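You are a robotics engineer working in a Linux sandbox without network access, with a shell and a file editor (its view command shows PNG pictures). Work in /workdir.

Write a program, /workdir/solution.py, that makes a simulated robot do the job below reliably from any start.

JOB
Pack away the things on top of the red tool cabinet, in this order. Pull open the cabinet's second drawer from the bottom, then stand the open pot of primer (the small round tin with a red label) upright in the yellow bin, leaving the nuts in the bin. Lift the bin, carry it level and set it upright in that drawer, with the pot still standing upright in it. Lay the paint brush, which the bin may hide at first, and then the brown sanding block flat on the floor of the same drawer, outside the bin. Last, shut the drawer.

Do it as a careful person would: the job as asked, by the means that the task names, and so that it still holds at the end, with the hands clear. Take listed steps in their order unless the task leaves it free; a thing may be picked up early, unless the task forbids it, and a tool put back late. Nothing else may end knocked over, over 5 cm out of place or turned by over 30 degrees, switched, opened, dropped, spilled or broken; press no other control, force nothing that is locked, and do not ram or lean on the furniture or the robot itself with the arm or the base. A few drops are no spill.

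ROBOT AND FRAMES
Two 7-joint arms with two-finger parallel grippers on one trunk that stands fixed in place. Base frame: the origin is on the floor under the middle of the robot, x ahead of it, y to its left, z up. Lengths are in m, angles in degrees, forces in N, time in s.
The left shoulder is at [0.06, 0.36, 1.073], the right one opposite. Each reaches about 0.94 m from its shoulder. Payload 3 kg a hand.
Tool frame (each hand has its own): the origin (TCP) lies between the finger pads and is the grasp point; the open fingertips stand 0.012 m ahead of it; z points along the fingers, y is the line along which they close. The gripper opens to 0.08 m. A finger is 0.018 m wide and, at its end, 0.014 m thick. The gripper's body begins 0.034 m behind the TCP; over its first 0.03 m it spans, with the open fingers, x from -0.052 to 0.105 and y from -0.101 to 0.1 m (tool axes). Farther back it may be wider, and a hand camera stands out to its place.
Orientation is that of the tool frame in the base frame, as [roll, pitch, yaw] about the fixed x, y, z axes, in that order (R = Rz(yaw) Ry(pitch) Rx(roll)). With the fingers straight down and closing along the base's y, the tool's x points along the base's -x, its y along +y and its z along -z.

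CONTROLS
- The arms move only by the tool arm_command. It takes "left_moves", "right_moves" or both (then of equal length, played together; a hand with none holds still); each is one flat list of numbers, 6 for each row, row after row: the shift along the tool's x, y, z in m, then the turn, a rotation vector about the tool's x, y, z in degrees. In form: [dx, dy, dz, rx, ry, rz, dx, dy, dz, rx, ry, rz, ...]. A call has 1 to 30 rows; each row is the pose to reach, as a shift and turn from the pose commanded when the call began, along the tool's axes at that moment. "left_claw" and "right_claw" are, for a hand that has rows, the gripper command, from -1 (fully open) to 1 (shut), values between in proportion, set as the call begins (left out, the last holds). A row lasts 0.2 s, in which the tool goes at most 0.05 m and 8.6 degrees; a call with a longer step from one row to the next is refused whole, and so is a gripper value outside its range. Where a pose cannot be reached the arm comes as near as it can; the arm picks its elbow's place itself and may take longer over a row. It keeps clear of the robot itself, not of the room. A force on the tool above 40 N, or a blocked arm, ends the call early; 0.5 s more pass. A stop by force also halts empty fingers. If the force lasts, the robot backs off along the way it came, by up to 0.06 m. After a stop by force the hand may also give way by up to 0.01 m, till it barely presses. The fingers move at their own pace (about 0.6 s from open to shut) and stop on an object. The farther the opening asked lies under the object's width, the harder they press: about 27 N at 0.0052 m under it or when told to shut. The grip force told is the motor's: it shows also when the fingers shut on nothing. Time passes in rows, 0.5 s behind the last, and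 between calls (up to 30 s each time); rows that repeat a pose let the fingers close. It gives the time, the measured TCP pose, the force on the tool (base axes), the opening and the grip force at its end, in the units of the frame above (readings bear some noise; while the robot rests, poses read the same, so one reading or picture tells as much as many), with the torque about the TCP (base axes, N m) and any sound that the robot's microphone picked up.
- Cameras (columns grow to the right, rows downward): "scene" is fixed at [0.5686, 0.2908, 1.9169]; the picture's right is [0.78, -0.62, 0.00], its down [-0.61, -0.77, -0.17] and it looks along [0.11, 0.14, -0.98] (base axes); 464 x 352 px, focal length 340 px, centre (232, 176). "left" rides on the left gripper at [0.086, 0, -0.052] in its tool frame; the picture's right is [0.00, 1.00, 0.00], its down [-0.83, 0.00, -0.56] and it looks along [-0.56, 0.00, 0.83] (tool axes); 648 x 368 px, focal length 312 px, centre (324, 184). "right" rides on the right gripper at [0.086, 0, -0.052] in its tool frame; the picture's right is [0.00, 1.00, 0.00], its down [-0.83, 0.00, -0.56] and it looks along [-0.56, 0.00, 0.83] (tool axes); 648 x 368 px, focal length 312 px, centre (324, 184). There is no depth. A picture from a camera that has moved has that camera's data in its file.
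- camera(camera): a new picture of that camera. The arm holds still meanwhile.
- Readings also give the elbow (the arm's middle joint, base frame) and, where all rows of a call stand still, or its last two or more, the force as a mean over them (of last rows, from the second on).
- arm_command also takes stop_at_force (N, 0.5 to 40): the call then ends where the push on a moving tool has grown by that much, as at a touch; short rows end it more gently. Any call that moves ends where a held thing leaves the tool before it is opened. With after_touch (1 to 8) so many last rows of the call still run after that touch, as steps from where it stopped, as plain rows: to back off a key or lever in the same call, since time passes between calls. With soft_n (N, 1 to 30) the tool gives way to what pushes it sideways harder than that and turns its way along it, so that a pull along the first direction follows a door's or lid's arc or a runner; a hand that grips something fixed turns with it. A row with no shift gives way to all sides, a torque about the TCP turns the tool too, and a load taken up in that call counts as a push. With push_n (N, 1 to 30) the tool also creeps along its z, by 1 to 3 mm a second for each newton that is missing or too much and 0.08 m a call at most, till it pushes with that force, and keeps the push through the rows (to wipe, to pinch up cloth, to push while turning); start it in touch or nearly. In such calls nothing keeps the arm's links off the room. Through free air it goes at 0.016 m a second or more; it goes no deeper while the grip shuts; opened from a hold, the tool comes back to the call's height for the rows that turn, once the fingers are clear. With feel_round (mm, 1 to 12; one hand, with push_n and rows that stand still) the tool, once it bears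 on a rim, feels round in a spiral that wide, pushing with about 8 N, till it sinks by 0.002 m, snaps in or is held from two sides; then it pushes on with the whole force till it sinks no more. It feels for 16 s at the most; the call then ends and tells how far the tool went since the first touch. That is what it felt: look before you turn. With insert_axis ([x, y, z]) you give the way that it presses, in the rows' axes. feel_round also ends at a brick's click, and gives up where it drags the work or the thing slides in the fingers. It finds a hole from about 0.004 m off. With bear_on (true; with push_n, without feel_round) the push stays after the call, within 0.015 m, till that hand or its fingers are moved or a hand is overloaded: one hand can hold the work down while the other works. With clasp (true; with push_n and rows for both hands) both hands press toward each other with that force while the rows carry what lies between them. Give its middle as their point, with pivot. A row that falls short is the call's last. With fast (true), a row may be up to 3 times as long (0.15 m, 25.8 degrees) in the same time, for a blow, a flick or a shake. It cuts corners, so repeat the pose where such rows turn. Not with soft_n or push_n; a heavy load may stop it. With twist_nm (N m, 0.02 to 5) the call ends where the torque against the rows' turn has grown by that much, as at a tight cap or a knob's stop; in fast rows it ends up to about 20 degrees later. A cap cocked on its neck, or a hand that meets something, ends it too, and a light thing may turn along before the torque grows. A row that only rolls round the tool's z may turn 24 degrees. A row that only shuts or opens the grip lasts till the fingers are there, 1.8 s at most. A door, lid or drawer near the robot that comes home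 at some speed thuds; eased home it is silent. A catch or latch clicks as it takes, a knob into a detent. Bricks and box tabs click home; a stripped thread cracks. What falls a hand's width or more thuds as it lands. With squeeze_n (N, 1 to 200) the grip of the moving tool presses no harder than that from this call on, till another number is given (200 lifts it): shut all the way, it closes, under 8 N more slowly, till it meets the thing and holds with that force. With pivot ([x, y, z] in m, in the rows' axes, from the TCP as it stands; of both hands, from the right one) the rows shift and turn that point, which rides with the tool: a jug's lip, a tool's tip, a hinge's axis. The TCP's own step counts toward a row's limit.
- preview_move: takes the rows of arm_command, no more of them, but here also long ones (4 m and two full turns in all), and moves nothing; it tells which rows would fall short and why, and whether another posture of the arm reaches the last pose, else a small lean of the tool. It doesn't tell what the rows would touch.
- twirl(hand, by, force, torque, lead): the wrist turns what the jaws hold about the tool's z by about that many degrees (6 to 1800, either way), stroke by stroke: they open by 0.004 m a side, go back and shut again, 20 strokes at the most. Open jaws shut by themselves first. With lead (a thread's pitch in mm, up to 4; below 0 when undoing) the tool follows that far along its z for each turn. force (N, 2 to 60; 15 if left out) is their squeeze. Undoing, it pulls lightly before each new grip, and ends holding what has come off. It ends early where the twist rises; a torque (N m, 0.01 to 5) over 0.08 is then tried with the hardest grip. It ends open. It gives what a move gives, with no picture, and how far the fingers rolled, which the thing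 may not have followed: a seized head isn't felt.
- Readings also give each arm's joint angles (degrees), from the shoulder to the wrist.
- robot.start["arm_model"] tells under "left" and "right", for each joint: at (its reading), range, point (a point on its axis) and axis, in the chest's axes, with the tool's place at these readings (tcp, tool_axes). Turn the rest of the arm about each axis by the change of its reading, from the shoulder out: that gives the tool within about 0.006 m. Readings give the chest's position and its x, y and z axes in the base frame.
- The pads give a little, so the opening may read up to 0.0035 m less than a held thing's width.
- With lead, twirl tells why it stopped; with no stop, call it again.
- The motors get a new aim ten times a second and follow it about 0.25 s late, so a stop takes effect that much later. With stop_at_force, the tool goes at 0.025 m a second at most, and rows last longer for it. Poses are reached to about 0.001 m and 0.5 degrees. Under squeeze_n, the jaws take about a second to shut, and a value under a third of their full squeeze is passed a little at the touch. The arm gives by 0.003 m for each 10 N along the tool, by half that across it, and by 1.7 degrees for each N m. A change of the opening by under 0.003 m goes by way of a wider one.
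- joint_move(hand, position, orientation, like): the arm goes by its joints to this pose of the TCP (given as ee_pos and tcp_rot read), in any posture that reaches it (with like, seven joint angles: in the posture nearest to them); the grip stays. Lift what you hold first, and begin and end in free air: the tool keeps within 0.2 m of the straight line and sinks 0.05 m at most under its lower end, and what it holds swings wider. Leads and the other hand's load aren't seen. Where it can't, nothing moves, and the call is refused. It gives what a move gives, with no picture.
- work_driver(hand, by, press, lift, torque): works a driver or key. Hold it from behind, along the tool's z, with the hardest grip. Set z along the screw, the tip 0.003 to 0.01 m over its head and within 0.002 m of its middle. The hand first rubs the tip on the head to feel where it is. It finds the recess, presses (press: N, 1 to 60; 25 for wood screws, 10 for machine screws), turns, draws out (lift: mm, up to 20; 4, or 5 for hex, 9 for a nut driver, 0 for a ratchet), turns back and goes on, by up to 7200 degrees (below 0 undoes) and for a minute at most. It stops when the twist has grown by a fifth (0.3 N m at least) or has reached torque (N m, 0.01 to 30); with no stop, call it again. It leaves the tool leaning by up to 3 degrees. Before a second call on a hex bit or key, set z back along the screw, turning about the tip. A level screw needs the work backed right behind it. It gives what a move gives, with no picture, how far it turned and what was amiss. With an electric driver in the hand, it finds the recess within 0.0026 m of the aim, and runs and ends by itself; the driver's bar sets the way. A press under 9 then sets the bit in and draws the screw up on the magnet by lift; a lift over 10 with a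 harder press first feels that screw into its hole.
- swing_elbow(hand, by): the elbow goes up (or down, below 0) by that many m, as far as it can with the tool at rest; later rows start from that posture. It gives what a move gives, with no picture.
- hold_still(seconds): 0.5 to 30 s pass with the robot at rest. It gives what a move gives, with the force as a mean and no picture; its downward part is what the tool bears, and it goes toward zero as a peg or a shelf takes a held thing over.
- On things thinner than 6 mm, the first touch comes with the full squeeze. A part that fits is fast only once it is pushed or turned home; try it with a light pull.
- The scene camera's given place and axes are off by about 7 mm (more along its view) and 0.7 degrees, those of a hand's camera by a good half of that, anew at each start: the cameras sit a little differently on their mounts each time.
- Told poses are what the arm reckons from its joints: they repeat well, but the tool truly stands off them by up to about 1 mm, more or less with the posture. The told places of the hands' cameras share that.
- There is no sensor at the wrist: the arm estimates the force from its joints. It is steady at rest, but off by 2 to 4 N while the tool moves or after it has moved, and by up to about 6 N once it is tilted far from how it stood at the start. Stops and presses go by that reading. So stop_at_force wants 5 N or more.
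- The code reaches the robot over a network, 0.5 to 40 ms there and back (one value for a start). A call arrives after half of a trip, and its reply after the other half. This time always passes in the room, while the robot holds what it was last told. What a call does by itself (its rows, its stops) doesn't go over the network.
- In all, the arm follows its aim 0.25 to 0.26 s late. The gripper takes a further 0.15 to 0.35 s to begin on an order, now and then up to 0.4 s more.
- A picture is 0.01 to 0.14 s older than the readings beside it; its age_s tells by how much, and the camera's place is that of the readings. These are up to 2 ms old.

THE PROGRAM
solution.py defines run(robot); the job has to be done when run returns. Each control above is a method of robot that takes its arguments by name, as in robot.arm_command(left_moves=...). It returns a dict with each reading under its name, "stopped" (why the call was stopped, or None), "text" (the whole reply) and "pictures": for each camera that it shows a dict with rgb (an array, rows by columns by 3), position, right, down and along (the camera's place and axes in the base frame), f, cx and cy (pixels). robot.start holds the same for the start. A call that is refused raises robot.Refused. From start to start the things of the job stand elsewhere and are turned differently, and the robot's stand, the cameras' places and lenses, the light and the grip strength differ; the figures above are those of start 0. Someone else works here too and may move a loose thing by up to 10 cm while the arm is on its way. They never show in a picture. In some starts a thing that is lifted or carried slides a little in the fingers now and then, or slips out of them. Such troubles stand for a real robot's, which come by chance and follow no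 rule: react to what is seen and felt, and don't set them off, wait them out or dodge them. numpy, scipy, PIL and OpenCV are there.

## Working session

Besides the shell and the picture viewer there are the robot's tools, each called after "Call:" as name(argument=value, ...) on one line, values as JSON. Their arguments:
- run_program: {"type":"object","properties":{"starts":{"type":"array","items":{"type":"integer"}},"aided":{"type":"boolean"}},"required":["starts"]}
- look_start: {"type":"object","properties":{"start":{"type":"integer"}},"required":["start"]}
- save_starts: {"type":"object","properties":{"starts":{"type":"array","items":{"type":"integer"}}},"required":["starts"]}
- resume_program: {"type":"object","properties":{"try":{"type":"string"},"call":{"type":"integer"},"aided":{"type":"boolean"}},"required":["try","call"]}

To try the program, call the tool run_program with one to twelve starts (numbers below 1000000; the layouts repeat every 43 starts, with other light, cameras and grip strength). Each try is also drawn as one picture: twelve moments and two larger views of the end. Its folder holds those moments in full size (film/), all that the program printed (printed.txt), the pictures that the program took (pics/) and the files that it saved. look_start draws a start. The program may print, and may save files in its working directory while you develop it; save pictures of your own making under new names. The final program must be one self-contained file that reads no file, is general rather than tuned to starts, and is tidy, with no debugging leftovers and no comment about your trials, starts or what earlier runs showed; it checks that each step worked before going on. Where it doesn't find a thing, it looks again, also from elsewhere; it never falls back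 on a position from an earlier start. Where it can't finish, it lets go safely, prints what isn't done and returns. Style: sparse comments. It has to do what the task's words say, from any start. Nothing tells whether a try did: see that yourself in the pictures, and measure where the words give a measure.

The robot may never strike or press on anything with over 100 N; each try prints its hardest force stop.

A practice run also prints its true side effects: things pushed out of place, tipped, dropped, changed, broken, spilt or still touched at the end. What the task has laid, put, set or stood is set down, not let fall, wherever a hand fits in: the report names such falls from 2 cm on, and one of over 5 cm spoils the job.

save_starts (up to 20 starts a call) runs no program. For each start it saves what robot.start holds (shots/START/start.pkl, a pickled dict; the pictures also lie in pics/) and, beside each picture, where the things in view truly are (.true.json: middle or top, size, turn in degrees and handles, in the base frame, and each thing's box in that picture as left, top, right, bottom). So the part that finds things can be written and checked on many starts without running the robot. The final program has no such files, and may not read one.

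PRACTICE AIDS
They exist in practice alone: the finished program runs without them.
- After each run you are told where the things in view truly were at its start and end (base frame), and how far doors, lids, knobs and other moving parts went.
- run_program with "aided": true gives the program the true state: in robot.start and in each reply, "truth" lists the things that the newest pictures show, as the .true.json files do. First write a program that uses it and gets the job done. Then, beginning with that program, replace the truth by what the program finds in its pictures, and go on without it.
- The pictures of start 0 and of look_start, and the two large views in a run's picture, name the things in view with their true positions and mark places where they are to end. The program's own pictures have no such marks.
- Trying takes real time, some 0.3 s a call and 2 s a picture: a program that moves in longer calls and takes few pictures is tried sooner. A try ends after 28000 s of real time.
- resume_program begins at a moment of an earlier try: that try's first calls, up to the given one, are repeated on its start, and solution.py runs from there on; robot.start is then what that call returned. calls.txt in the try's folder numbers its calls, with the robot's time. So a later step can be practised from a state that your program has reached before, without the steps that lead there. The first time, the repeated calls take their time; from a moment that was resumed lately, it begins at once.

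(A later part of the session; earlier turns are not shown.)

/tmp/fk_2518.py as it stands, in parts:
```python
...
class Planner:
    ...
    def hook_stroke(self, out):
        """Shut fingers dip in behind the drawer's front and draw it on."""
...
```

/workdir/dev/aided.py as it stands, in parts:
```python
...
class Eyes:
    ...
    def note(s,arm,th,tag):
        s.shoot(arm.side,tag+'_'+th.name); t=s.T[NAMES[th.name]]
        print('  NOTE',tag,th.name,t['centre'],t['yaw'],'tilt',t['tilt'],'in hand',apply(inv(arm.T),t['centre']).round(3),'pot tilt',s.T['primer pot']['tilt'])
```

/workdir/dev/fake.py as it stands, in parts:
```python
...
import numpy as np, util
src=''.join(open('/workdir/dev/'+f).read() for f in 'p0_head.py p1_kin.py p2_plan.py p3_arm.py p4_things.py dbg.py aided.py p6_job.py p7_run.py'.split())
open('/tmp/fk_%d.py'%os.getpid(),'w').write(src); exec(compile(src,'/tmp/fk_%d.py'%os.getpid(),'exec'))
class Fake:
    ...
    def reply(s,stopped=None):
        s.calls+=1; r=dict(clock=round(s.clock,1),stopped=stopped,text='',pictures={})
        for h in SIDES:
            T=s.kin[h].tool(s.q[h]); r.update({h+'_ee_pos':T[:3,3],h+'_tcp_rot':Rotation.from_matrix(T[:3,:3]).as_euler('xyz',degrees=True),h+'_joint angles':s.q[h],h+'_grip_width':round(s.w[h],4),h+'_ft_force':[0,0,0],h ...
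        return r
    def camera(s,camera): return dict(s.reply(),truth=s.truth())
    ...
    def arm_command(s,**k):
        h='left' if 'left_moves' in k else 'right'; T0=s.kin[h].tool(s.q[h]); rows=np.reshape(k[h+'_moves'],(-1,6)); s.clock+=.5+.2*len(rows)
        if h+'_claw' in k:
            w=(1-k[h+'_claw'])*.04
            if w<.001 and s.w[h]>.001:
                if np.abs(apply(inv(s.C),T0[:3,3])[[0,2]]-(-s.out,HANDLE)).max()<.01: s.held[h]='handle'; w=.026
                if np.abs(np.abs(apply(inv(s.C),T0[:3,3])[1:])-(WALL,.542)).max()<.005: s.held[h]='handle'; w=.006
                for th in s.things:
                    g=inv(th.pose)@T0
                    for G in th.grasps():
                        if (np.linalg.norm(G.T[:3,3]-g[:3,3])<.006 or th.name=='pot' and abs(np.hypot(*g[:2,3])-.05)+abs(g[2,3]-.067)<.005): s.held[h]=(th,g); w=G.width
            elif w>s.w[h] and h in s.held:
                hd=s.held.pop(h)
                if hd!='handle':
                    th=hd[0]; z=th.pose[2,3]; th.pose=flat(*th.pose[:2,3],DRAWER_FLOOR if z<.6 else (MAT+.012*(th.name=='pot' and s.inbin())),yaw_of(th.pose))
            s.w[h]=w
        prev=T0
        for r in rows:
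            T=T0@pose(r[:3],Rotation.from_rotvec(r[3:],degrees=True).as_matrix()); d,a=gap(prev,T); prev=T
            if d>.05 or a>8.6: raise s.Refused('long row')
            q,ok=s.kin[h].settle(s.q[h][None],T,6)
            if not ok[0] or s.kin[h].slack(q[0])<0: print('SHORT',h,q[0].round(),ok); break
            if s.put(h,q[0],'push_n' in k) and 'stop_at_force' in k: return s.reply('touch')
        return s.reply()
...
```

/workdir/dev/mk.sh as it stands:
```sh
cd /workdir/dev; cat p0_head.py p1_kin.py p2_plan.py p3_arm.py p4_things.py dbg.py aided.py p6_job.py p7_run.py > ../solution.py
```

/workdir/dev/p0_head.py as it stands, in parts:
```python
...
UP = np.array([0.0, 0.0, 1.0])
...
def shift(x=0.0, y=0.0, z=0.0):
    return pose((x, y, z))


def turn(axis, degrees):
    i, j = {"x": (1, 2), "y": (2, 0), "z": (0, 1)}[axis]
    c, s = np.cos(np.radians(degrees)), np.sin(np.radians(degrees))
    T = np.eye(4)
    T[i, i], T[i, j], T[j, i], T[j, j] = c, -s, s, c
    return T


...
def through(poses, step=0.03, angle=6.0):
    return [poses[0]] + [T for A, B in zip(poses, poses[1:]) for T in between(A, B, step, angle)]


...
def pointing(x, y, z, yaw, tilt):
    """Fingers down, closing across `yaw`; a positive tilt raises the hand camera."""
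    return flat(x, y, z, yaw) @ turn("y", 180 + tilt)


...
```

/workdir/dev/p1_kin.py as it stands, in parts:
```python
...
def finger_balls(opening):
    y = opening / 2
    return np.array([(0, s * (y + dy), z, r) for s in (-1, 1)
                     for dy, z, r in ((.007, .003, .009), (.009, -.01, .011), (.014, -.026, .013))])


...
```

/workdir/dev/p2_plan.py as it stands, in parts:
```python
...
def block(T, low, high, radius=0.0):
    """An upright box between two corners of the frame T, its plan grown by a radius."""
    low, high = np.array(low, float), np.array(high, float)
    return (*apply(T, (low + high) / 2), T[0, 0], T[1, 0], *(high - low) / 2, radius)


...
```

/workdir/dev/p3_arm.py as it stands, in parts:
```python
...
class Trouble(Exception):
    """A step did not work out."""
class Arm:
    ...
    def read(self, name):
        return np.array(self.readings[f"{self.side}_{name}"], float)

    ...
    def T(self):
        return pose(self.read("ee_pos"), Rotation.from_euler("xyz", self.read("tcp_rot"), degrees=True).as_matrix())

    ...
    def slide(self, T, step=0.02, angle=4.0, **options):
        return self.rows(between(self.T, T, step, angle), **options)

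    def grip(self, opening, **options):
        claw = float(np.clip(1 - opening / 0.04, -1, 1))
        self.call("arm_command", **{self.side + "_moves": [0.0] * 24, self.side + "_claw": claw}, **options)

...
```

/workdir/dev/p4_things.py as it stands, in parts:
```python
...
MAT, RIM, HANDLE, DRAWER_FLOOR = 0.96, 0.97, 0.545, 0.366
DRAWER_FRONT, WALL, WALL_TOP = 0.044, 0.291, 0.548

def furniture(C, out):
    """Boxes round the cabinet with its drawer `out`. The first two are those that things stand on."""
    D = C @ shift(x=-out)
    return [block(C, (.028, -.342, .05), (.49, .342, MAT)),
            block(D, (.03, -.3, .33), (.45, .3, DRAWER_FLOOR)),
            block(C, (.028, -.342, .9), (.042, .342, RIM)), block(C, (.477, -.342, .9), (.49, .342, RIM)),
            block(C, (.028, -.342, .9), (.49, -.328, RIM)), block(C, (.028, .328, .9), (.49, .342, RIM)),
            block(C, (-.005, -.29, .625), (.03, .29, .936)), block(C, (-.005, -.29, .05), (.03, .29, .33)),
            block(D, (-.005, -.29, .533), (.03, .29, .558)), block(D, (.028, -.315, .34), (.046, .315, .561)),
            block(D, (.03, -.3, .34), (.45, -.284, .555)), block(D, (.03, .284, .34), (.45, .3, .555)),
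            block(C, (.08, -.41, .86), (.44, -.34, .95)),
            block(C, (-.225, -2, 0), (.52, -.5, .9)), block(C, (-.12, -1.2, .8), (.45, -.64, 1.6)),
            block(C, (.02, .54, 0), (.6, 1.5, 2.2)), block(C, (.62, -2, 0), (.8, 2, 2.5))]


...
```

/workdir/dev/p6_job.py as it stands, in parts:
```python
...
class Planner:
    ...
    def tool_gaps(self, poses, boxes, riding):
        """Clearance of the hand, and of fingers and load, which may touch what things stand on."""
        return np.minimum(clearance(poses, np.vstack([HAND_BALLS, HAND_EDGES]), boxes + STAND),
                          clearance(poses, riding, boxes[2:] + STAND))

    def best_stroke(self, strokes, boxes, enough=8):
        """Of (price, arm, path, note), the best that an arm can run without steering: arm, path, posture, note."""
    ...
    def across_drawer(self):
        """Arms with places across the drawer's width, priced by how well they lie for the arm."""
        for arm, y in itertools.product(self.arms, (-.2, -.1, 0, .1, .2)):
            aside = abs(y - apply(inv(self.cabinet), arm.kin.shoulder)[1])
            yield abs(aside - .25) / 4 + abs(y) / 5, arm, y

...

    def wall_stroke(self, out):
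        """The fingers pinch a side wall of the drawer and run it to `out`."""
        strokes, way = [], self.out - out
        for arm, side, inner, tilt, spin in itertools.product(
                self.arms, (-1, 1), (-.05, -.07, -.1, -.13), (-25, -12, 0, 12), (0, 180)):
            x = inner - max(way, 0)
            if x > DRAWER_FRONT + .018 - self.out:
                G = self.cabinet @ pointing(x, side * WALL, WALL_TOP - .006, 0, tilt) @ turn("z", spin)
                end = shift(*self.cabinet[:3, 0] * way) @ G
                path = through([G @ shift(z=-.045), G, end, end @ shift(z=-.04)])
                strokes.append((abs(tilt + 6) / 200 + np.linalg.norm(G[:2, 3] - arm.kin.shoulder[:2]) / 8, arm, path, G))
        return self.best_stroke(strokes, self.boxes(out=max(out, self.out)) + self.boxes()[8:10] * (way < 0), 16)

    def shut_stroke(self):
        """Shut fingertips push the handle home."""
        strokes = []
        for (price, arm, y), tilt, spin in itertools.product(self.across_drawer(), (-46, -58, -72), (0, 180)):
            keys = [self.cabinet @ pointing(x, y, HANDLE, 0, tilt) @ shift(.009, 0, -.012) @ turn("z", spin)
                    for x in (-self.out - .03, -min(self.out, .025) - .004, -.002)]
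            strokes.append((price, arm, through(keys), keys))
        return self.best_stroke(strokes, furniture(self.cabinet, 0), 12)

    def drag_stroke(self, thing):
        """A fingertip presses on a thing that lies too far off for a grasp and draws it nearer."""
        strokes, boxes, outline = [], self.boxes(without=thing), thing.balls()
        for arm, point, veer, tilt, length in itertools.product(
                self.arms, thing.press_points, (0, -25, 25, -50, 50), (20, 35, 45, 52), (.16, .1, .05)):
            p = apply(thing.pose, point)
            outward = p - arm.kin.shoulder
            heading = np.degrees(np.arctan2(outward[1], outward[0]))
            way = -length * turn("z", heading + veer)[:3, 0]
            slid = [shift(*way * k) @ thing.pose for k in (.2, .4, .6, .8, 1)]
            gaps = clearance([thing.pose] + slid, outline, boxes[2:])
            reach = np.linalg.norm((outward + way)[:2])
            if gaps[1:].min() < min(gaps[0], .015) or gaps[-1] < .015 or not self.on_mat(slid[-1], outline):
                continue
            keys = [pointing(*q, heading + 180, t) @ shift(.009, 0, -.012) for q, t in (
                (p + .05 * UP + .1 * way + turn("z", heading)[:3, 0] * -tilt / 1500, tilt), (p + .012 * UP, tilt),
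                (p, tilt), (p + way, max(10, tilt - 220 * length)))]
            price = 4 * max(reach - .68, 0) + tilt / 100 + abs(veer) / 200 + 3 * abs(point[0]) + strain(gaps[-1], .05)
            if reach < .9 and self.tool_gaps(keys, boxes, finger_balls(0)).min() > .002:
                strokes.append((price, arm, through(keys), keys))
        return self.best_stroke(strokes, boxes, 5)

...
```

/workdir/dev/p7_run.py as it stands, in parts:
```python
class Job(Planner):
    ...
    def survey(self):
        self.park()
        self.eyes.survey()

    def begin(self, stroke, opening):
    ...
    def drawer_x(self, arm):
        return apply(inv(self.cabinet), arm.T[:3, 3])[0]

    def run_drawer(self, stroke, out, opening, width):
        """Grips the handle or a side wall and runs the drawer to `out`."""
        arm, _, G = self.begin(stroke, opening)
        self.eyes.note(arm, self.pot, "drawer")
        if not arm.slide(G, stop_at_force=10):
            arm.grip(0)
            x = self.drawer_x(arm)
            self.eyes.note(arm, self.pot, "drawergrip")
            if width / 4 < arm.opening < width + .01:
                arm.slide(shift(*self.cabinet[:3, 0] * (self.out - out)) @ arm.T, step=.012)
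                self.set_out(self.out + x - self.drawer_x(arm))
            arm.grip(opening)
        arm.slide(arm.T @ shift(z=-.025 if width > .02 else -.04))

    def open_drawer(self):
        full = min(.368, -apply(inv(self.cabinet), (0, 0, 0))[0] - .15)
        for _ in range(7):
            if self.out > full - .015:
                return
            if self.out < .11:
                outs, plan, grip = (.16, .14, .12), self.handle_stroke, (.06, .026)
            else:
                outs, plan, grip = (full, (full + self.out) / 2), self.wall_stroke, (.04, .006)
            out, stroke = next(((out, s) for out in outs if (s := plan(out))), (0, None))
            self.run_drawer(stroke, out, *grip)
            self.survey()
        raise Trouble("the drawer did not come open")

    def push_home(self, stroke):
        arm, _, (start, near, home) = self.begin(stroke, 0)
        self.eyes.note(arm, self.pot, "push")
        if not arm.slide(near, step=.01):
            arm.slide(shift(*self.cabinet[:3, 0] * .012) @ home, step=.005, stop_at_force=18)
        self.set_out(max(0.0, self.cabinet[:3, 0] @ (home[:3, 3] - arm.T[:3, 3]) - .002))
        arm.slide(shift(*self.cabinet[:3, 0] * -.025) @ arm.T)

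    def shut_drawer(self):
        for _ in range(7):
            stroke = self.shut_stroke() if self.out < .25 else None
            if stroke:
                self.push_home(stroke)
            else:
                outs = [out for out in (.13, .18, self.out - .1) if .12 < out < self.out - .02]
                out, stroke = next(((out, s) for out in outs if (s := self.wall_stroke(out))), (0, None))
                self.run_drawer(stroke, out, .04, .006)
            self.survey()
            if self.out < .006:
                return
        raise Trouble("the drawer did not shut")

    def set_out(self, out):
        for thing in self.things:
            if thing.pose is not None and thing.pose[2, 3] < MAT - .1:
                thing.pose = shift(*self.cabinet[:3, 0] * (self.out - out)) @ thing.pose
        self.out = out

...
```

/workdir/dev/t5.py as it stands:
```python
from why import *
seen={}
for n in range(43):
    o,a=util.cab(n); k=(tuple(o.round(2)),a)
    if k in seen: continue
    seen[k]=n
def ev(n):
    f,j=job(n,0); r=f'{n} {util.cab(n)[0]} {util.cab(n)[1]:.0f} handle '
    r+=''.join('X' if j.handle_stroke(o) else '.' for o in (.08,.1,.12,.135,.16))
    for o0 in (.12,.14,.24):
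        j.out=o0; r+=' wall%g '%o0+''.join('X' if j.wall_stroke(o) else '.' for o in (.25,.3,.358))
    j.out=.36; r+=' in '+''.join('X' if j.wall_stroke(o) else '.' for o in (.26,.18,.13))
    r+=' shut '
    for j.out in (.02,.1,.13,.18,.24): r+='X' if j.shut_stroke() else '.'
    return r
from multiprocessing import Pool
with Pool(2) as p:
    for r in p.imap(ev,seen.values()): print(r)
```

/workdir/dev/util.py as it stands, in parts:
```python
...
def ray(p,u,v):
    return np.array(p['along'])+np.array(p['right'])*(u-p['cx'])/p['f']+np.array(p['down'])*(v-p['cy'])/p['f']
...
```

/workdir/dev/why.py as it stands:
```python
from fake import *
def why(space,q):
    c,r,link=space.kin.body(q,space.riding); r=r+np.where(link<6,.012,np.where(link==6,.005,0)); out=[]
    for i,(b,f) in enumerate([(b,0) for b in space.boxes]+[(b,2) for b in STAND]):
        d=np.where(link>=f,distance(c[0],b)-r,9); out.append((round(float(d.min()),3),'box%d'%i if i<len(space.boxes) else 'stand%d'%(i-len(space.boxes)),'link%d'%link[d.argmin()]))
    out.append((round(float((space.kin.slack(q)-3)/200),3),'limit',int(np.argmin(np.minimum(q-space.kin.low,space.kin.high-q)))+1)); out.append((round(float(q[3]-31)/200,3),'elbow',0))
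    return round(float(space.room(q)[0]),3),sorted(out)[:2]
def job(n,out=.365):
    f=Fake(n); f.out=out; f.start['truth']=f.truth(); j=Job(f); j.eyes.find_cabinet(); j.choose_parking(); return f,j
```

```bash
cd /workdir/dev; python - <<'E'
s=open('p6_job.py').read()
i=s.index('    def wall_stroke('); k=s.index('    def drag_stroke(')
s=s[:i]+'''    def wall_stroke(self, out):
        """The fingers pinch a side wall of the drawer and run it to `out`."""
        strokes, way, boxes = [], self.out - out, self.boxes()
        for side, inner, tilt, spin in itertools.product((-1, 1), (-.05, -.075, -.11), (-20, -10, 0, 12, 25), (0, 180)):
            x = inner - max(way, 0)
            G = self.cabinet @ pointing(x, side * WALL, WALL_TOP - .006, 0, tilt) @ turn("z", spin)
            if self.tool_gaps([G, G @ shift(z=-.03)], boxes, finger_balls(.04)).min() > .004:
                end = shift(*self.cabinet[:3, 0] * way) @ G
                path = through([G @ shift(z=-.045), G, end, end @ shift(z=-.04)])
                strokes += [(abs(tilt + 6) / 200 + np.linalg.norm(G[:2, 3] - arm.kin.shoulder[:2]) / 8, arm, path, G)
                            for arm in self.arms]
        return self.best_stroke(strokes, self.boxes(out=0), 16)

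    def shut_stroke(self):
        """Shut fingertips push the handle home, leaning further back as it goes in."""
        strokes = []
        for (price, arm, y), first, (last, spin) in itertools.product(
                self.across_drawer(), (-48, -25, -5), ((-48, 0), (-72, 180))):
            keys = [self.cabinet @ pointing(x, y, z, 0, tilt) @ shift(.009, 0, -.012) @ turn("z", spin)
                    for x, z, tilt in ((-self.out - .028, .541, first if self.out > .08 else last),
                                       (-min(self.out, .025) - .004, HANDLE, last), (-.002, HANDLE, last))]
            if self.tool_gaps(keys[0], self.boxes(), finger_balls(0))[0] > .005:
                strokes.append((price + (first - last) / 400, arm, through(keys), keys))
        return self.best_stroke(strokes, furniture(self.cabinet, 0), 12)

'''+s[k:]
open('p6_job.py','w').write(s)
s=open('p7_run.py').read()
s=s.replace('(.16, .14, .12), self.handle_stroke','(.24, .2, .16, .14, .12), self.handle_stroke')
s=s.replace('for out in (.13, .18, self.out - .1) if .12 < out','for out in (.15, .18, self.out - .1) if .12 < out')
s=s.replace('arm.slide(near, step=.01)','arm.slide(near, step=.01, angle=2)')
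open('p7_run.py','w').write(s)
E
python t5.py; sh mk.sh
```

```text
0 [0.571 0.288] 45 handle XXXXX wall0.12 ... wall0.14 ... wall0.24 XXX in XX. shut XXXXX
1 [0.571 0.218] 45 handle XXXXX wall0.12 ... wall0.14 ... wall0.24 XXX in XX. shut XXXXX
2 [ 0.558 -0.3  ] -0 handle XXXXX wall0.12 ... wall0.14 XXX wall0.24 XXX in XXX shut XXXXX
3 [0.571 0.43 ] 45 handle XXXXX wall0.12 ... wall0.14 XXX wall0.24 XXX in XXX shut XXXXX
4 [0.558 0.05 ] -0 handle XXXXX wall0.12 ... wall0.14 XX. wall0.24 XXX in XX. shut XXXXX
5 [0.558 0.15 ] -0 handle XXXXX wall0.12 ... wall0.14 XXX wall0.24 XXX in XX. shut XXXXX
6 [0.608 0.1  ] -0 handle XXXXX wall0.12 ... wall0.14 XXX wall0.24 XXX in XXX shut XXXXX
7 [0.558 0.25 ] -0 handle XXXXX wall0.12 ... wall0.14 XXX wall0.24 XXX in XXX shut XXXXX
8 [ 0.508 -0.1  ] -0 handle XXX.. wall0.12 ... wall0.14 X.. wall0.24 XXX in X.. shut XXXX.
11 [ 0.558 -0.05 ] -0 handle XXXXX wall0.12 ... wall0.14 XX. wall0.24 XXX in XX. shut XXXXX
13 [0.536 0.253] 45 handle XXXXX wall0.12 ... wall0.14 XXX wall0.24 XXX in XXX shut XXXXX
14 [0.571 0.147] 45 handle XXXXX wall0.12 ... wall0.14 XXX wall0.24 XXX in XXX shut XXXXX
16 [0.508 0.1  ] -0 handle XXXX. wall0.12 ... wall0.14 XX. wall0.24 XXX in X.. shut XXXX.
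18 [ 0.558 -0.25 ] -0 handle XXXXX wall0.12 ... wall0.14 XXX wall0.24 XXX in XXX shut XXXXX
19 [0.642 0.218] 45 handle XXXXX wall0.12 ... wall0.14 XX. wall0.24 XXX in XX. shut XXXXX
22 [0.501 0.501] 45 handle XXXXX wall0.12 ... wall0.14 XXX wall0.24 XXX in XXX shut XXXXX
25 [0.508 0.2  ] -0 handle XXXX. wall0.12 ... wall0.14 XX. wall0.24 XXX in XX. shut XXXX.
28 [0.508 0.3  ] -0 handle XXXXX wall0.12 ... wall0.14 X.. wall0.24 XXX in XXX shut XXXX.
31 [ 0.558 -0.15 ] -0 handle XXXXX wall0.12 ... wall0.14 XXX wall0.24 XXX in XX. shut XXXXX
```

Call:
run_program(starts=[36], aided=true)

```text
start 36: the program crashed; ended at 217 s after 176 calls; force stops 0; side effects: none; picture: runs/016_start36/film.png
truly, at the start (base frame, m): fifth tool cabinet drawer middle [0.715, 0.25, 0.433], slid to 0.0 (shut 0.0, open 0.375); primer pot middle [0.676, 0.001, 0.997], turned -18.0 degrees; nut bin top [0.71, 0.25, 0.964], turned -180.0 degrees; nut bin middle [0.71, 0.25, 1.022], turned -180.0 degrees; paint brush middle [0.926, 0.192, 0.968], turned 128.0 degrees; sanding block middle [0.828, 0.47, 0.975], turned 160.0 degrees; nut middle [0.703, 0.181, 0.968], turned 16.0 degrees; nut middle [0.707, 0.258, 0.968], turned 42.0 degrees; nut middle [0.71, 0.301, 0.968], turned 1.0 degrees
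truly, at the end (base frame, m): fifth tool cabinet drawer middle [0.476, 0.25, 0.433], slid to 0.2386 (shut 0.0, open 0.375); primer pot middle [0.676, 0.001, 0.997], turned -18.0 degrees; nut bin top [0.71, 0.25, 0.964], turned -180.0 degrees; nut bin middle [0.71, 0.25, 1.022], turned -180.0 degrees; fifth tool cabinet drawer inside top [0.572, 0.25, 0.366], turned -90.0 degrees; paint brush middle [0.926, 0.192, 0.968], turned 128.0 degrees; sanding block middle [0.828, 0.47, 0.975], turned 160.0 degrees; press ram middle [0.57, -0.47, 1.146], slid to 0.0 (shut 0.0, open 0.045); press die middle [0.57, -0.47, 1.018], slid to -0.0 (shut 0.0, open 0.007)
truly, parts that move: fifth tool cabinet drawer slides from 0 (shut) to 375 (open) mm: 0 at the start, 0 to 238.6 on the way, 238.6 at the end; top tool cabinet drawer slides from 0 (shut) to 375 (open) mm: 0 at the start, 0 to 0 on the way, 0 at the end; second tool cabinet drawer slides from 0 (shut) to 375 (open) mm: 0 at the start, 0 to 0 on the way, 0 at the end; third tool cabinet drawer slides from 0 (shut) to 375 (open) mm: 0 at the start, 0 to 0 on the way, 0 at the end; fourth tool cabinet drawer slides from 0 (shut) to 375 (open) mm: 0 at the start, 0 to 0 on the way, 0 at the end; bottom tool cabinet drawer slides from 0 (shut) to 375 (open) mm: 0 at the start, 0 to 0 on the way, 0 at the end; right steel cupboard door turns from 0 (shut) to 105 (open) degrees: 0 at the start, 0 to 0 on the way, 0 at the end; press ram slides from 0 (shut) to 45 (open) mm: 0 at the start, 0 to 0 on the way, 0 at the end
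-0.6] T[0.07, 0.09, -0.12] w0.04 0.0 q[-52, 62, 14, 114, -114, 6, 68] 
  NOTE drawer pot [0.676, 0.001, 0.997] -18.0 tilt 0 in hand [-0.267 -0.539 -0.371] pot tilt 0
  #163 202.6 l arm_c moves=3 stop_at_force=10 p[0.482, 0.541, 0.542] F[1.2, 0.1, -0.2] T[0.11, 0.09, -0.08] w0.04 0.0 q[-52, 70, 14, 107, -116, 7, 68] 
  #164 204.3 l arm_c moves=4 claw=1.0 p[0.482, 0.542, 0.543] F[0.3, -0.1, 0.0] T[0.17, -0.04, -0.12] w0.0 22.6 q[-52, 70, 14, 107, -116, 7, 68] 
  NOTE drawergrip pot [0.676, 0.001, 0.997] -18.0 tilt 0 in hand [-0.268 -0.54  -0.415] pot tilt 0
  #166 206.1 l arm_c moves=4 claw=0.0 p[0.482, 0.542, 0.543] F[0.2, 0.0, 0.0] T[0.17, -0.01, -0.12] w0.04 0.1 q[-52, 70, 14, 107, -116, 7, 68] 
  #167 207.2 l arm_c moves=3 p[0.475, 0.542, 0.581] F[0.5, 0.1, -0.4] T[0.06, 0.02, -0.16] w0.04 0.1 q[-53, 63, 14, 114, -115, 6, 68] 
  #168 208.6 l joint dq 0.8 p[0.513, 0.633, 0.67] F[1.0, 0.4, 0.3] T[-0.02, 0.02, -0.23] w0.04 0.0 q[-49, 48, 11, 117, -110, 14, 60] 
  #169 209.8 l joint dq 1.3 p[0.539, 0.7, 0.783] F[1.6, 0.1, 0.1] T[-0.12, 0.17, -0.08] w0.04 0.1 q[-45, 34, 8, 120, -104, 21, 51] 
  #170 210.8 l joint dq 0.3 p[0.553, 0.719, 0.876] F[0.9, 1.3, -0.4] T[-0.2, 0.25, -0.02] w0.04 0.0 q[-42, 23, 8, 123, -96, 29, 45] 
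  #171 211.8 l joint dq 1.3 p[0.552, 0.723, 0.968] F[0.0, 0.2, -1.4] T[0.19, 0.01, -0.46] w0.04 0.1 q[-39, 12, 8, 126, -88, 37, 40] 
  #172 213.2 l joint dq 0.9 p[0.513, 0.669, 1.107] F[0.7, 2.2, -0.5] T[-0.03, -0.11, -0.03] w0.04 0.0 q[-30, -8, 6, 132, -66, 52, 30] 
  #173 214.5 l joint dq 0.5 p[0.435, 0.58, 1.184] F[1.6, 0.6, 0.4] T[-0.04, 0.11, -0.1] w0.04 0.0 q[-20, -29, 4, 138, -44, 68, 20] 
  #174 215.8 l joint dq 0.6 p[0.343, 0.474, 1.204] F[0.1, -0.4, 0.1] T[0.11, 0.07, 0.07] w0.04 0.1 q[-10, -50, 2, 144, -22, 84, 9] 
  #175 217.1 l joint dq 0.3 p[0.243, 0.36, 1.199] F[1.6, -0.2, 0.0] T[-0.04, 0.18, -0.22] w0.04 0.1 q[0, -70, 0, 150, 0, 100, 0] 
SURVEY out 0.239 true 0.239
Traceback (most recent call last):
  File "solution.py", line 1199, in run
    Job(robot).work()
    ~~~~~~~~~~~~~~~^^
  File "solution.py", line 1191, in work
    self.open_drawer()
    ~~~~~~~~~~~~~~~~^^
  File "solution.py", line 1045, in open_drawer
    raise Trouble("the drawer did not come open")
<run_path>.Trouble: the drawer did not come open
```

```bash
cd /workdir; cat > dev/pk.py <<'E'
import sys,pickle,cv2,numpy as np
out,cols,scale=sys.argv[1],int(sys.argv[2]),float(sys.argv[3]); ims=[]
for f in sys.argv[4:]:
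    im=cv2.resize(pickle.load(open(f,'rb'))['pic']['rgb'][:,:,::-1],None,fx=scale,fy=scale,interpolation=cv2.INTER_AREA if scale<1 else cv2.INTER_CUBIC)
    cv2.putText(im,f.replace('runs/','').replace('start','')[:-4],(3,12),0,0.4,(0,255,0),1); ims.append(im)
h=max(i.shape[0] for i in ims); w=max(i.shape[1] for i in ims)
W=np.zeros((h*((len(ims)+cols-1)//cols),w*cols,3),np.uint8)
for k,i in enumerate(ims): W[k//cols*h:k//cols*h+i.shape[0],k%cols*w:k%cols*w+i.shape[1]]=i
cv2.imwrite(out,W)
E
ls runs/016_start36/*.pkl | head -8; python dev/pk.py dev/m0.png 2 1 $(ls runs/016_start36/*.pkl | head -6)
```

```text
runs/016_start36/d005_scene_survey.pkl
runs/016_start36/d016_left_drawer_pot.pkl
runs/016_start36/d019_left_drawergrip_pot.pkl
runs/016_start36/d033_scene_survey.pkl
runs/016_start36/d043_left_drawer_pot.pkl
runs/016_start36/d046_left_drawergrip_pot.pkl
runs/016_start36/d057_scene_survey.pkl
runs/016_start36/d067_left_drawer_pot.pkl
```

View /workdir/dev/m0.png

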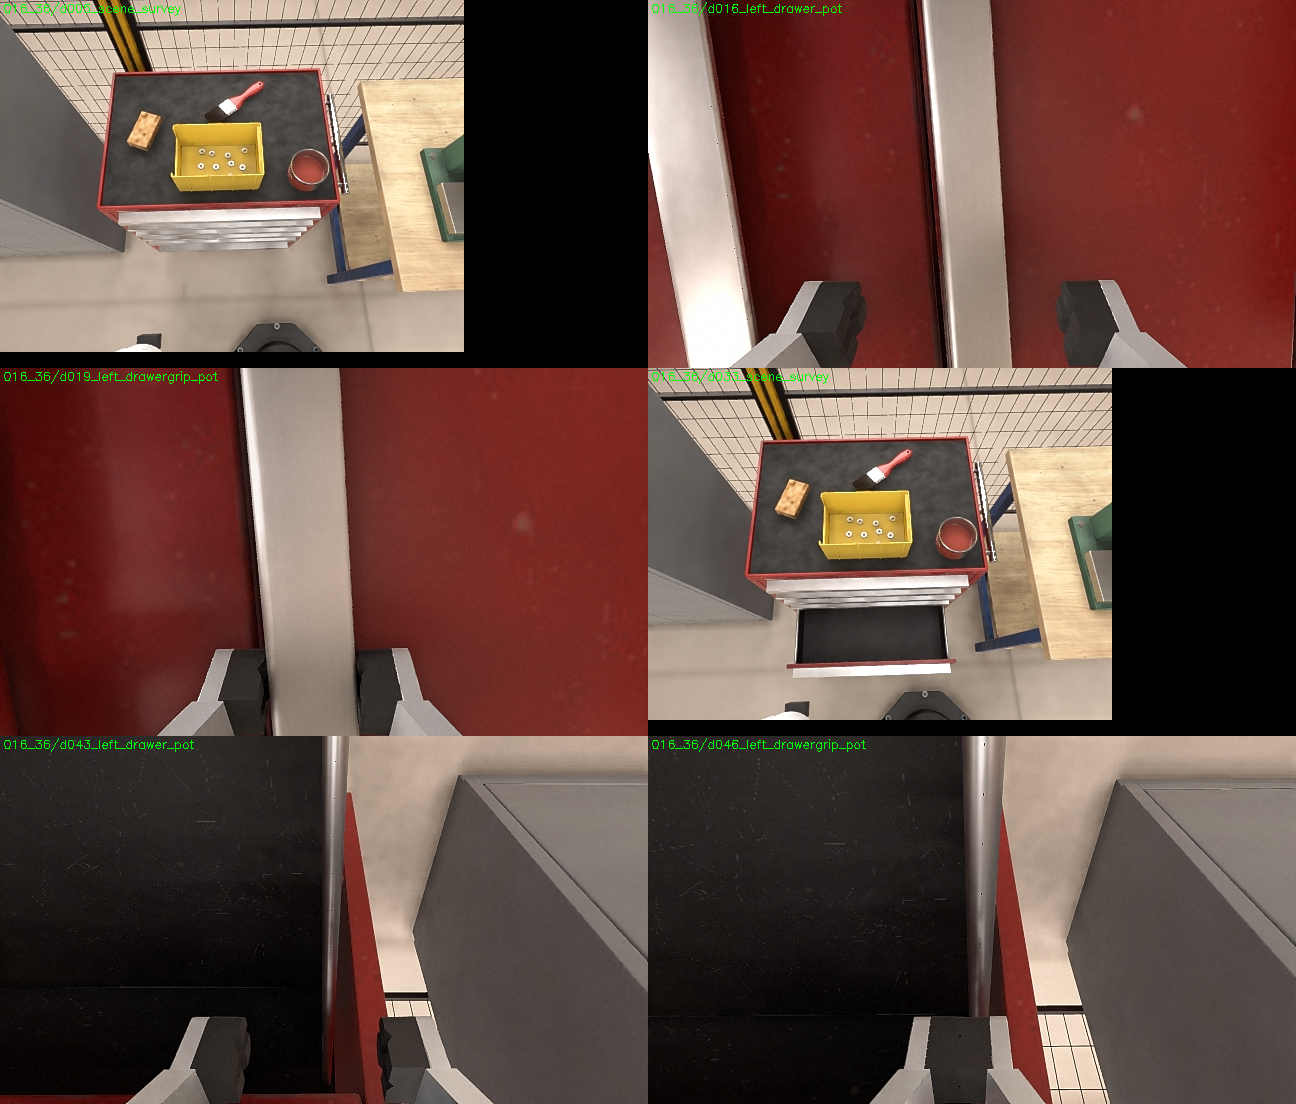

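```bash
cd /workdir/dev; python - <<'E'
from util import *
import pickle
def line(p,pts,o):
    # each pixel gives a ray; return (v0,z0,slope dv/dz)
    out=[]
    for u,v in pts:
        r=ray(p,u,v); out.append([round(float(p['position'][1]-o+r[1]/r[2]*(z-p['position'][2])),4) for z in (.54,.53,.52,.51,.50)])
    return out
p=pickle.load(open('../runs/016_start36/d046_left_drawergrip_pot.pkl','rb'))['pic']; print(line(p,[(315,2),(355,2),(321,270),(344,270)],.25))
p=pickle.load(open('../runs/016_start36/d043_left_drawer_pot.pkl','rb'))['pic']; print(line(p,[(325,2),(349,2)],.25))
p=pickle.load(open('../runs/008_start4/f.pkl','rb')); print(p['position'],line(p,[(463,200),(482,200),(463,360),(478,360)],.05))
p=pickle.load(open('../runs/016_start36/d033_scene_survey.pkl','rb'))['pic']; print(p['position'],line(p,[(147,290),(302,287)],.25))
E
```

```text
[[0.2907, 0.2904, 0.2901, 0.2899, 0.2896], [0.2949, 0.2958, 0.2966, 0.2975, 0.2984], [0.2906, 0.2903, 0.2901, 0.2898, 0.2895], [0.2958, 0.2969, 0.2981, 0.2992, 0.3004]]
[[0.2899, 0.29, 0.29, 0.2901, 0.2901], [0.2956, 0.2963, 0.2971, 0.2978, 0.2985]]
[0.2443 0.2508 0.6959] [[0.2703, 0.2747, 0.2792, 0.2836, 0.2881], [0.2798, 0.2849, 0.2899, 0.295, 0.3001], [0.2731, 0.2777, 0.2824, 0.287, 0.2916], [0.2809, 0.2861, 0.2912, 0.2964, 0.3015]]
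[0.3495 0.2216 1.8602] [[0.2932, 0.2957, 0.2981, 0.3006, 0.303], [-0.2958, -0.2978, -0.2999, -0.3019, -0.3039]]
```

```bash
cd /workdir/dev; python - <<'E'
s=open('p4_things.py').read()
s=s.replace('0.044, 0.291, 0.548','0.044, 0.294, 0.502')
s=s.replace('block(D, (.03, -.3, .34), (.45, -.284, .555)), block(D, (.03, .284, .34), (.45, .3, .555)),','block(D, (.03, -.3, .34), (.45, -.289, .507)), block(D, (.03, .289, .34), (.45, .3, .507)),')
open('p4_things.py','w').write(s)
s=open('p6_job.py').read()
i=s.index('    def wall_stroke('); k=s.index('    def shut_stroke(')
s=s[:i]+'''    def hook_stroke(self, out):
        """Shut fingers dip in behind the drawer's front and draw it on."""
        strokes, start = [], DRAWER_FRONT + .026 - self.out
        for (price, arm, y), first, last, spin in itertools.product(
                self.across_drawer(), (-10, -22), (0, 15, 30), (0, 180)):
            keys = [self.cabinet @ pointing(x, y, z, 0, tilt) @ turn("z", spin) for x, z, tilt in (
                (start, .595, first), (start, .547, first), (DRAWER_FRONT + .009 + last / 7000 - out, .547, last))]
            keys.append(shift(*self.cabinet[:3, 0] * .03 + .045 * UP) @ keys[-1])
            strokes.append((price + (last - first) / 400, arm, through(keys), keys))
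        return self.best_stroke(strokes, self.boxes(), 12)

    def wall_stroke(self, out):
        """The fingers pinch a side wall of the drawer and run it in to `out`."""
        strokes, way, boxes = [], self.out - out, self.boxes()
        for side, x, tilt, spin in itertools.product((-1, 1), (-.055, -.08, -.11), (-20, -10, 0, 12, 25), (0, 180)):
            G = self.cabinet @ pointing(x - way, side * WALL, WALL_TOP - .008, 0, tilt) @ turn("z", spin)
            if self.tool_gaps([G, G @ shift(z=-.03), G @ shift(z=-.06)], boxes, finger_balls(.034)).min() > .004:
                end = shift(*self.cabinet[:3, 0] * way) @ G
                path = through([G @ shift(z=-.06), G, end, shift(z=.04) @ end])
                strokes += [(abs(tilt) / 200 + np.linalg.norm(G[:2, 3] - arm.kin.shoulder[:2]) / 8, arm, path, G)
                            for arm in self.arms]
        return self.best_stroke(strokes, furniture(self.cabinet, 0)[:8] + boxes[12:], 16)

'''+s[k:]
open('p6_job.py','w').write(s)
s=open('p7_run.py').read()
i=s.index('    def run_drawer('); k=s.index('    def push_home(')
s=s[:i]+'''    def run_drawer(self, stroke, out, opening, width, away):
        """Grips the handle or a side wall and runs the drawer to `out`."""
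        arm, _, G = self.begin(stroke, opening)
        self.eyes.note(arm, self.pot, "drawer")
        if not arm.slide(G, stop_at_force=10):
            arm.grip(0)
            x = self.drawer_x(arm)
            self.eyes.note(arm, self.pot, "drawergrip")
            if width / 4 < arm.opening < width + .01:
                arm.slide(shift(*self.cabinet[:3, 0] * (self.out - out)) @ arm.T, step=.012)
                self.set_out(self.out + x - self.drawer_x(arm))
            arm.grip(opening)
        arm.slide(away(arm.T))

    def draw_out(self, stroke, out):
        arm, _, (_, dipped, end, _) = self.begin(stroke, 0)
        if not arm.slide(dipped, stop_at_force=8):
            arm.slide(end, step=.012, angle=2)
            self.set_out(max(self.out, out + self.cabinet[:3, 0] @ (end[:3, 3] - arm.T[:3, 3])))
        arm.slide(shift(*self.cabinet[:3, 0] * .03 + .045 * UP) @ arm.T)

    @staticmethod
    def first_stroke(plan, outs):
        return next(((stroke, out) for out in outs if (stroke := plan(out))), (None, 0))

    def open_drawer(self):
        for _ in range(5):
            if self.out > .325:
                return
            if self.out < .11:
                self.run_drawer(*self.first_stroke(self.handle_stroke, (.16, .14, .12)), .06, .026,
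                                lambda T: T @ shift(z=-.025))
            else:
                self.draw_out(*self.first_stroke(self.hook_stroke, (.365, .35, .335)))
            self.survey()
        raise Trouble("the drawer did not come open")

'''+s[k:]
s=s.replace('''                outs = [out for out in (.15, .18, self.out - .1) if .12 < out < self.out - .02]
                out, stroke = next(((out, s) for out in outs if (s := self.wall_stroke(out))), (0, None))
                self.run_drawer(stroke, out, .04, .006)
''','''                outs = [out for out in (.17, .2, .23, .26, .29) if out < self.out - .02]
                self.run_drawer(*self.first_stroke(self.wall_stroke, outs), .034, .008, lambda T: shift(z=.04) @ T)
''')
open('p7_run.py','w').write(s)
s=open('fake.py').read()
s=s.replace("(WALL,.542)","(WALL,.494)")
open('fake.py','w').write(s)
s=open('t5.py').read()
i=s.index("    for o0 in"); k=s.index("    return r")
s=s[:i]+'''    j.out=.35; r+=' in '+''.join('X' if j.wall_stroke(o) else '.' for o in (.29,.26,.23,.2,.17))
    j.out=.26; r+=' in '+''.join('X' if j.wall_stroke(o) else '.' for o in (.23,.2,.17))
    r+=' shut '
    for j.out in (.18,.2,.22,.24): r+='X' if j.shut_stroke() else '.'
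'''+s[k:]
open('t5.py','w').write(s)
E
python t5.py; sh mk.sh
```

```text
0 [0.571 0.288] 45 handle XXXXX in XX... in ... shut XXXX
1 [0.571 0.218] 45 handle XXXXX in XXX.. in X.. shut XXXX
2 [ 0.558 -0.3  ] -0 handle XXXXX in XXX.. in X.. shut XXXX
3 [0.571 0.43 ] 45 handle XXXXX in XXX.. in X.. shut XXXX
4 [0.558 0.05 ] -0 handle XXXXX in XXX.. in X.. shut XXXX
5 [0.558 0.15 ] -0 handle XXXXX in XXX.. in X.. shut XXXX
6 [0.608 0.1  ] -0 handle XXXXX in XXX.. in X.. shut XXXX
7 [0.558 0.25 ] -0 handle XXXXX in XXX.. in X.. shut XXXX
8 [ 0.508 -0.1  ] -0 handle XXX.. in XXX.. in X.. shut XXX.
11 [ 0.558 -0.05 ] -0 handle XXXXX in XXX.. in X.. shut XXXX
13 [0.536 0.253] 45 handle XXXXX in XXX.. in X.. shut XXXX
14 [0.571 0.147] 45 handle XXXXX in XXX.. in X.. shut XXXX
16 [0.508 0.1  ] -0 handle XXXX. in XXX.. in X.. shut XXX.
18 [ 0.558 -0.25 ] -0 handle XXXXX in XXX.. in X.. shut XXXX
19 [0.642 0.218] 45 handle XXXXX in XX... in X.. shut XXXX
22 [0.501 0.501] 45 handle XXXXX in XXX.. in X.. shut XXXX
25 [0.508 0.2  ] -0 handle XXXX. in XXX.. in X.. shut XXX.
28 [0.508 0.3  ] -0 handle XXXXX in XXX.. in X.. shut XXX.
31 [ 0.558 -0.15 ] -0 handle XXXXX in XXX.. in X.. shut XXXX
```

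Call:
run_program(starts=[36], aided=true)

```text
start 36: the program ran to its end; ended at 359 s after 241 calls; force stops 0; side effects: none; picture: runs/017_start36/film.png
truly, at the start (base frame, m): fifth tool cabinet drawer middle [0.715, 0.25, 0.433], slid to 0.0 (shut 0.0, open 0.375); primer pot middle [0.676, 0.001, 0.997], turned -18.0 degrees; nut bin top [0.71, 0.25, 0.964], turned -180.0 degrees; nut bin middle [0.71, 0.25, 1.022], turned -180.0 degrees; paint brush middle [0.926, 0.192, 0.968], turned 128.0 degrees; sanding block middle [0.828, 0.47, 0.975], turned 160.0 degrees; nut middle [0.703, 0.181, 0.968], turned 16.0 degrees; nut middle [0.707, 0.258, 0.968], turned 42.0 degrees; nut middle [0.71, 0.301, 0.968], turned 1.0 degrees
truly, at the end (base frame, m): fifth tool cabinet drawer middle [0.715, 0.25, 0.433], slid to -0.0 (shut 0.0, open 0.375); press ram middle [0.57, -0.47, 1.146], slid to 0.0 (shut 0.0, open 0.045); press die middle [0.57, -0.47, 1.018], slid to -0.0 (shut 0.0, open 0.007)
truly, parts that move: fifth tool cabinet drawer slides from 0 (shut) to 375 (open) mm: 0 at the start, 0 to 369.7 on the way, -0 at the end; top tool cabinet drawer slides from 0 (shut) to 375 (open) mm: 0 at the start, 0 to 0 on the way, 0 at the end; second tool cabinet drawer slides from 0 (shut) to 375 (open) mm: 0 at the start, 0 to 0 on the way, 0 at the end; third tool cabinet drawer slides from 0 (shut) to 375 (open) mm: 0 at the start, 0 to 0 on the way, 0 at the end; fourth tool cabinet drawer slides from 0 (shut) to 375 (open) mm: 0 at the start, 0 to 0 on the way, 0 at the end; bottom tool cabinet drawer slides from 0 (shut) to 375 (open) mm: 0 at the start, 0 to 0 on the way, 0 at the end; right steel cupboard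 door turns from 0 (shut) to 105 (open) degrees: 0 at the start, 0 to 0 on the way, 0 at the end; press ram slides from 0 (shut) to 45 (open) mm: 0 at the start, 0 to 0 on the way, 0 at the end
25 339.9 l arm_c moves=8 stop_at_force=18 p[0.541, 0.15, 0.546] F[-1.0, 1.2, -0.3] T[-0.08, -0.08, -0.14] w0.0 22.6 q[37, 67, -8, 108, -148, 39, -176] stopped in row 8 (left hand): the force on the tool changed by as much as was asked; the commanded pose now lies on the row's line, as far along as the tool got heard: click
  #226 340.9 l arm_c moves=2 p[0.517, 0.15, 0.546] F[0.5, 0.0, -0.3] T[-0.08, 0.1, -0.14] w0.0 23.3 q[39, 66, -7, 112, -148, 43, -174] 
  #227 342.4 l joint dq 1.1 p[0.522, 0.038, 0.607] F[0.1, 1.2, 1.3] T[0.08, 0.07, -0.17] w0.0 23.0 q[38, 59, 1, 112, -148, 44, -158] 
  #228 343.4 l joint dq 1.0 p[0.52, -0.064, 0.69] F[0.0, 0.3, 0.7] T[0.14, 0.01, 0.02] w0.0 22.6 q[34, 52, 11, 112, -149, 47, -145] 
  #229 344.5 l joint dq 0.6 p[0.505, -0.153, 0.79] F[0.3, 2.2, -0.7] T[-0.13, 0.01, -0.33] w0.0 22.5 q[34, 44, 19, 112, -149, 49, -129] 
  #230 345.3 l joint dq 2.1 p[0.511, -0.151, 0.8] F[-1.8, 1.2, -0.9] T[-0.1, -0.09, -0.24] w0.0 22.8 q[36, 43, 17, 112, -148, 49, -126] 
  #231 347.0 l joint dq 0.7 p[0.558, -0.145, 0.881] F[-1.1, 0.5, 0.9] T[0.05, 0.12, -0.23] w0.0 22.7 q[32, 36, 18, 111, -141, 49, -119] 
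  #232 347.9 l joint dq 0.4 p[0.595, -0.131, 0.966] F[0.8, 0.5, -0.1] T[0.05, -0.05, -0.19] w0.0 22.8 q[30, 30, 20, 110, -134, 50, -111] 
  #233 348.8 l joint dq 0.7 p[0.648, -0.092, 1.069] F[-1.5, 0.1, -0.1] T[0.14, -0.14, -0.23] w0.0 22.5 q[26, 23, 19, 107, -126, 51, -105] 
  #234 349.8 l joint dq 2.0 p[0.685, -0.043, 1.173] F[-1.1, 0.5, 0.2] T[-0.1, 0.02, -0.13] w0.0 22.9 q[23, 16, 18, 104, -119, 51, -99] 
  #235 351.0 l joint dq 1.1 p[0.666, 0.126, 1.262] F[0.6, 0.6, -0.4] T[0.06, -0.1, -0.27] w0.0 23.1 q[18, 0, 15, 113, -96, 62, -79] 
  #236 353.1 l joint dq 2.0 p[0.586, 0.277, 1.302] F[-0.1, -0.4, 0.4] T[0.05, 0.02, -0.15] w0.0 22.7 q[15, -17, 10, 122, -73, 71, -60] 
  #237 354.4 l joint dq 0.4 p[0.468, 0.376, 1.291] F[0.9, 0.8, -0.8] T[0.16, 0.1, -0.1] w0.0 23.1 q[8, -34, 9, 131, -49, 80, -41] 
  #238 356.4 l joint dq 0.1 p[0.348, 0.404, 1.249] F[0.9, -0.3, -0.1] T[0.23, 0.15, -0.15] w0.0 22.2 q[4, -52, 4, 140, -26, 90, -21] 
  #239 357.7 l joint dq 0.3 p[0.251, 0.367, 1.206] F[0.3, 0.5, 0.3] T[-0.02, 0.15, -0.19] w0.0 22.6 q[0, -69, 1, 149, -2, 99, -2] 
  #240 358.5 l joint dq 0.3 p[0.243, 0.36, 1.2] F[0.0, 0.4, 0.8] T[-0.15, 0.01, -0.05] w0.0 22.4 q[0, -70, 0, 150, 0, 100, 0] 
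SURVEY out 0.000 true -0.000
  MOVED pot [0.007 0.    0.   ] 0 tilt 0
  MOVED bin [0.008 0.    0.   ] 0 tilt 0
  MOVED brush [0.006 0.    0.   ] 0 tilt 179
```

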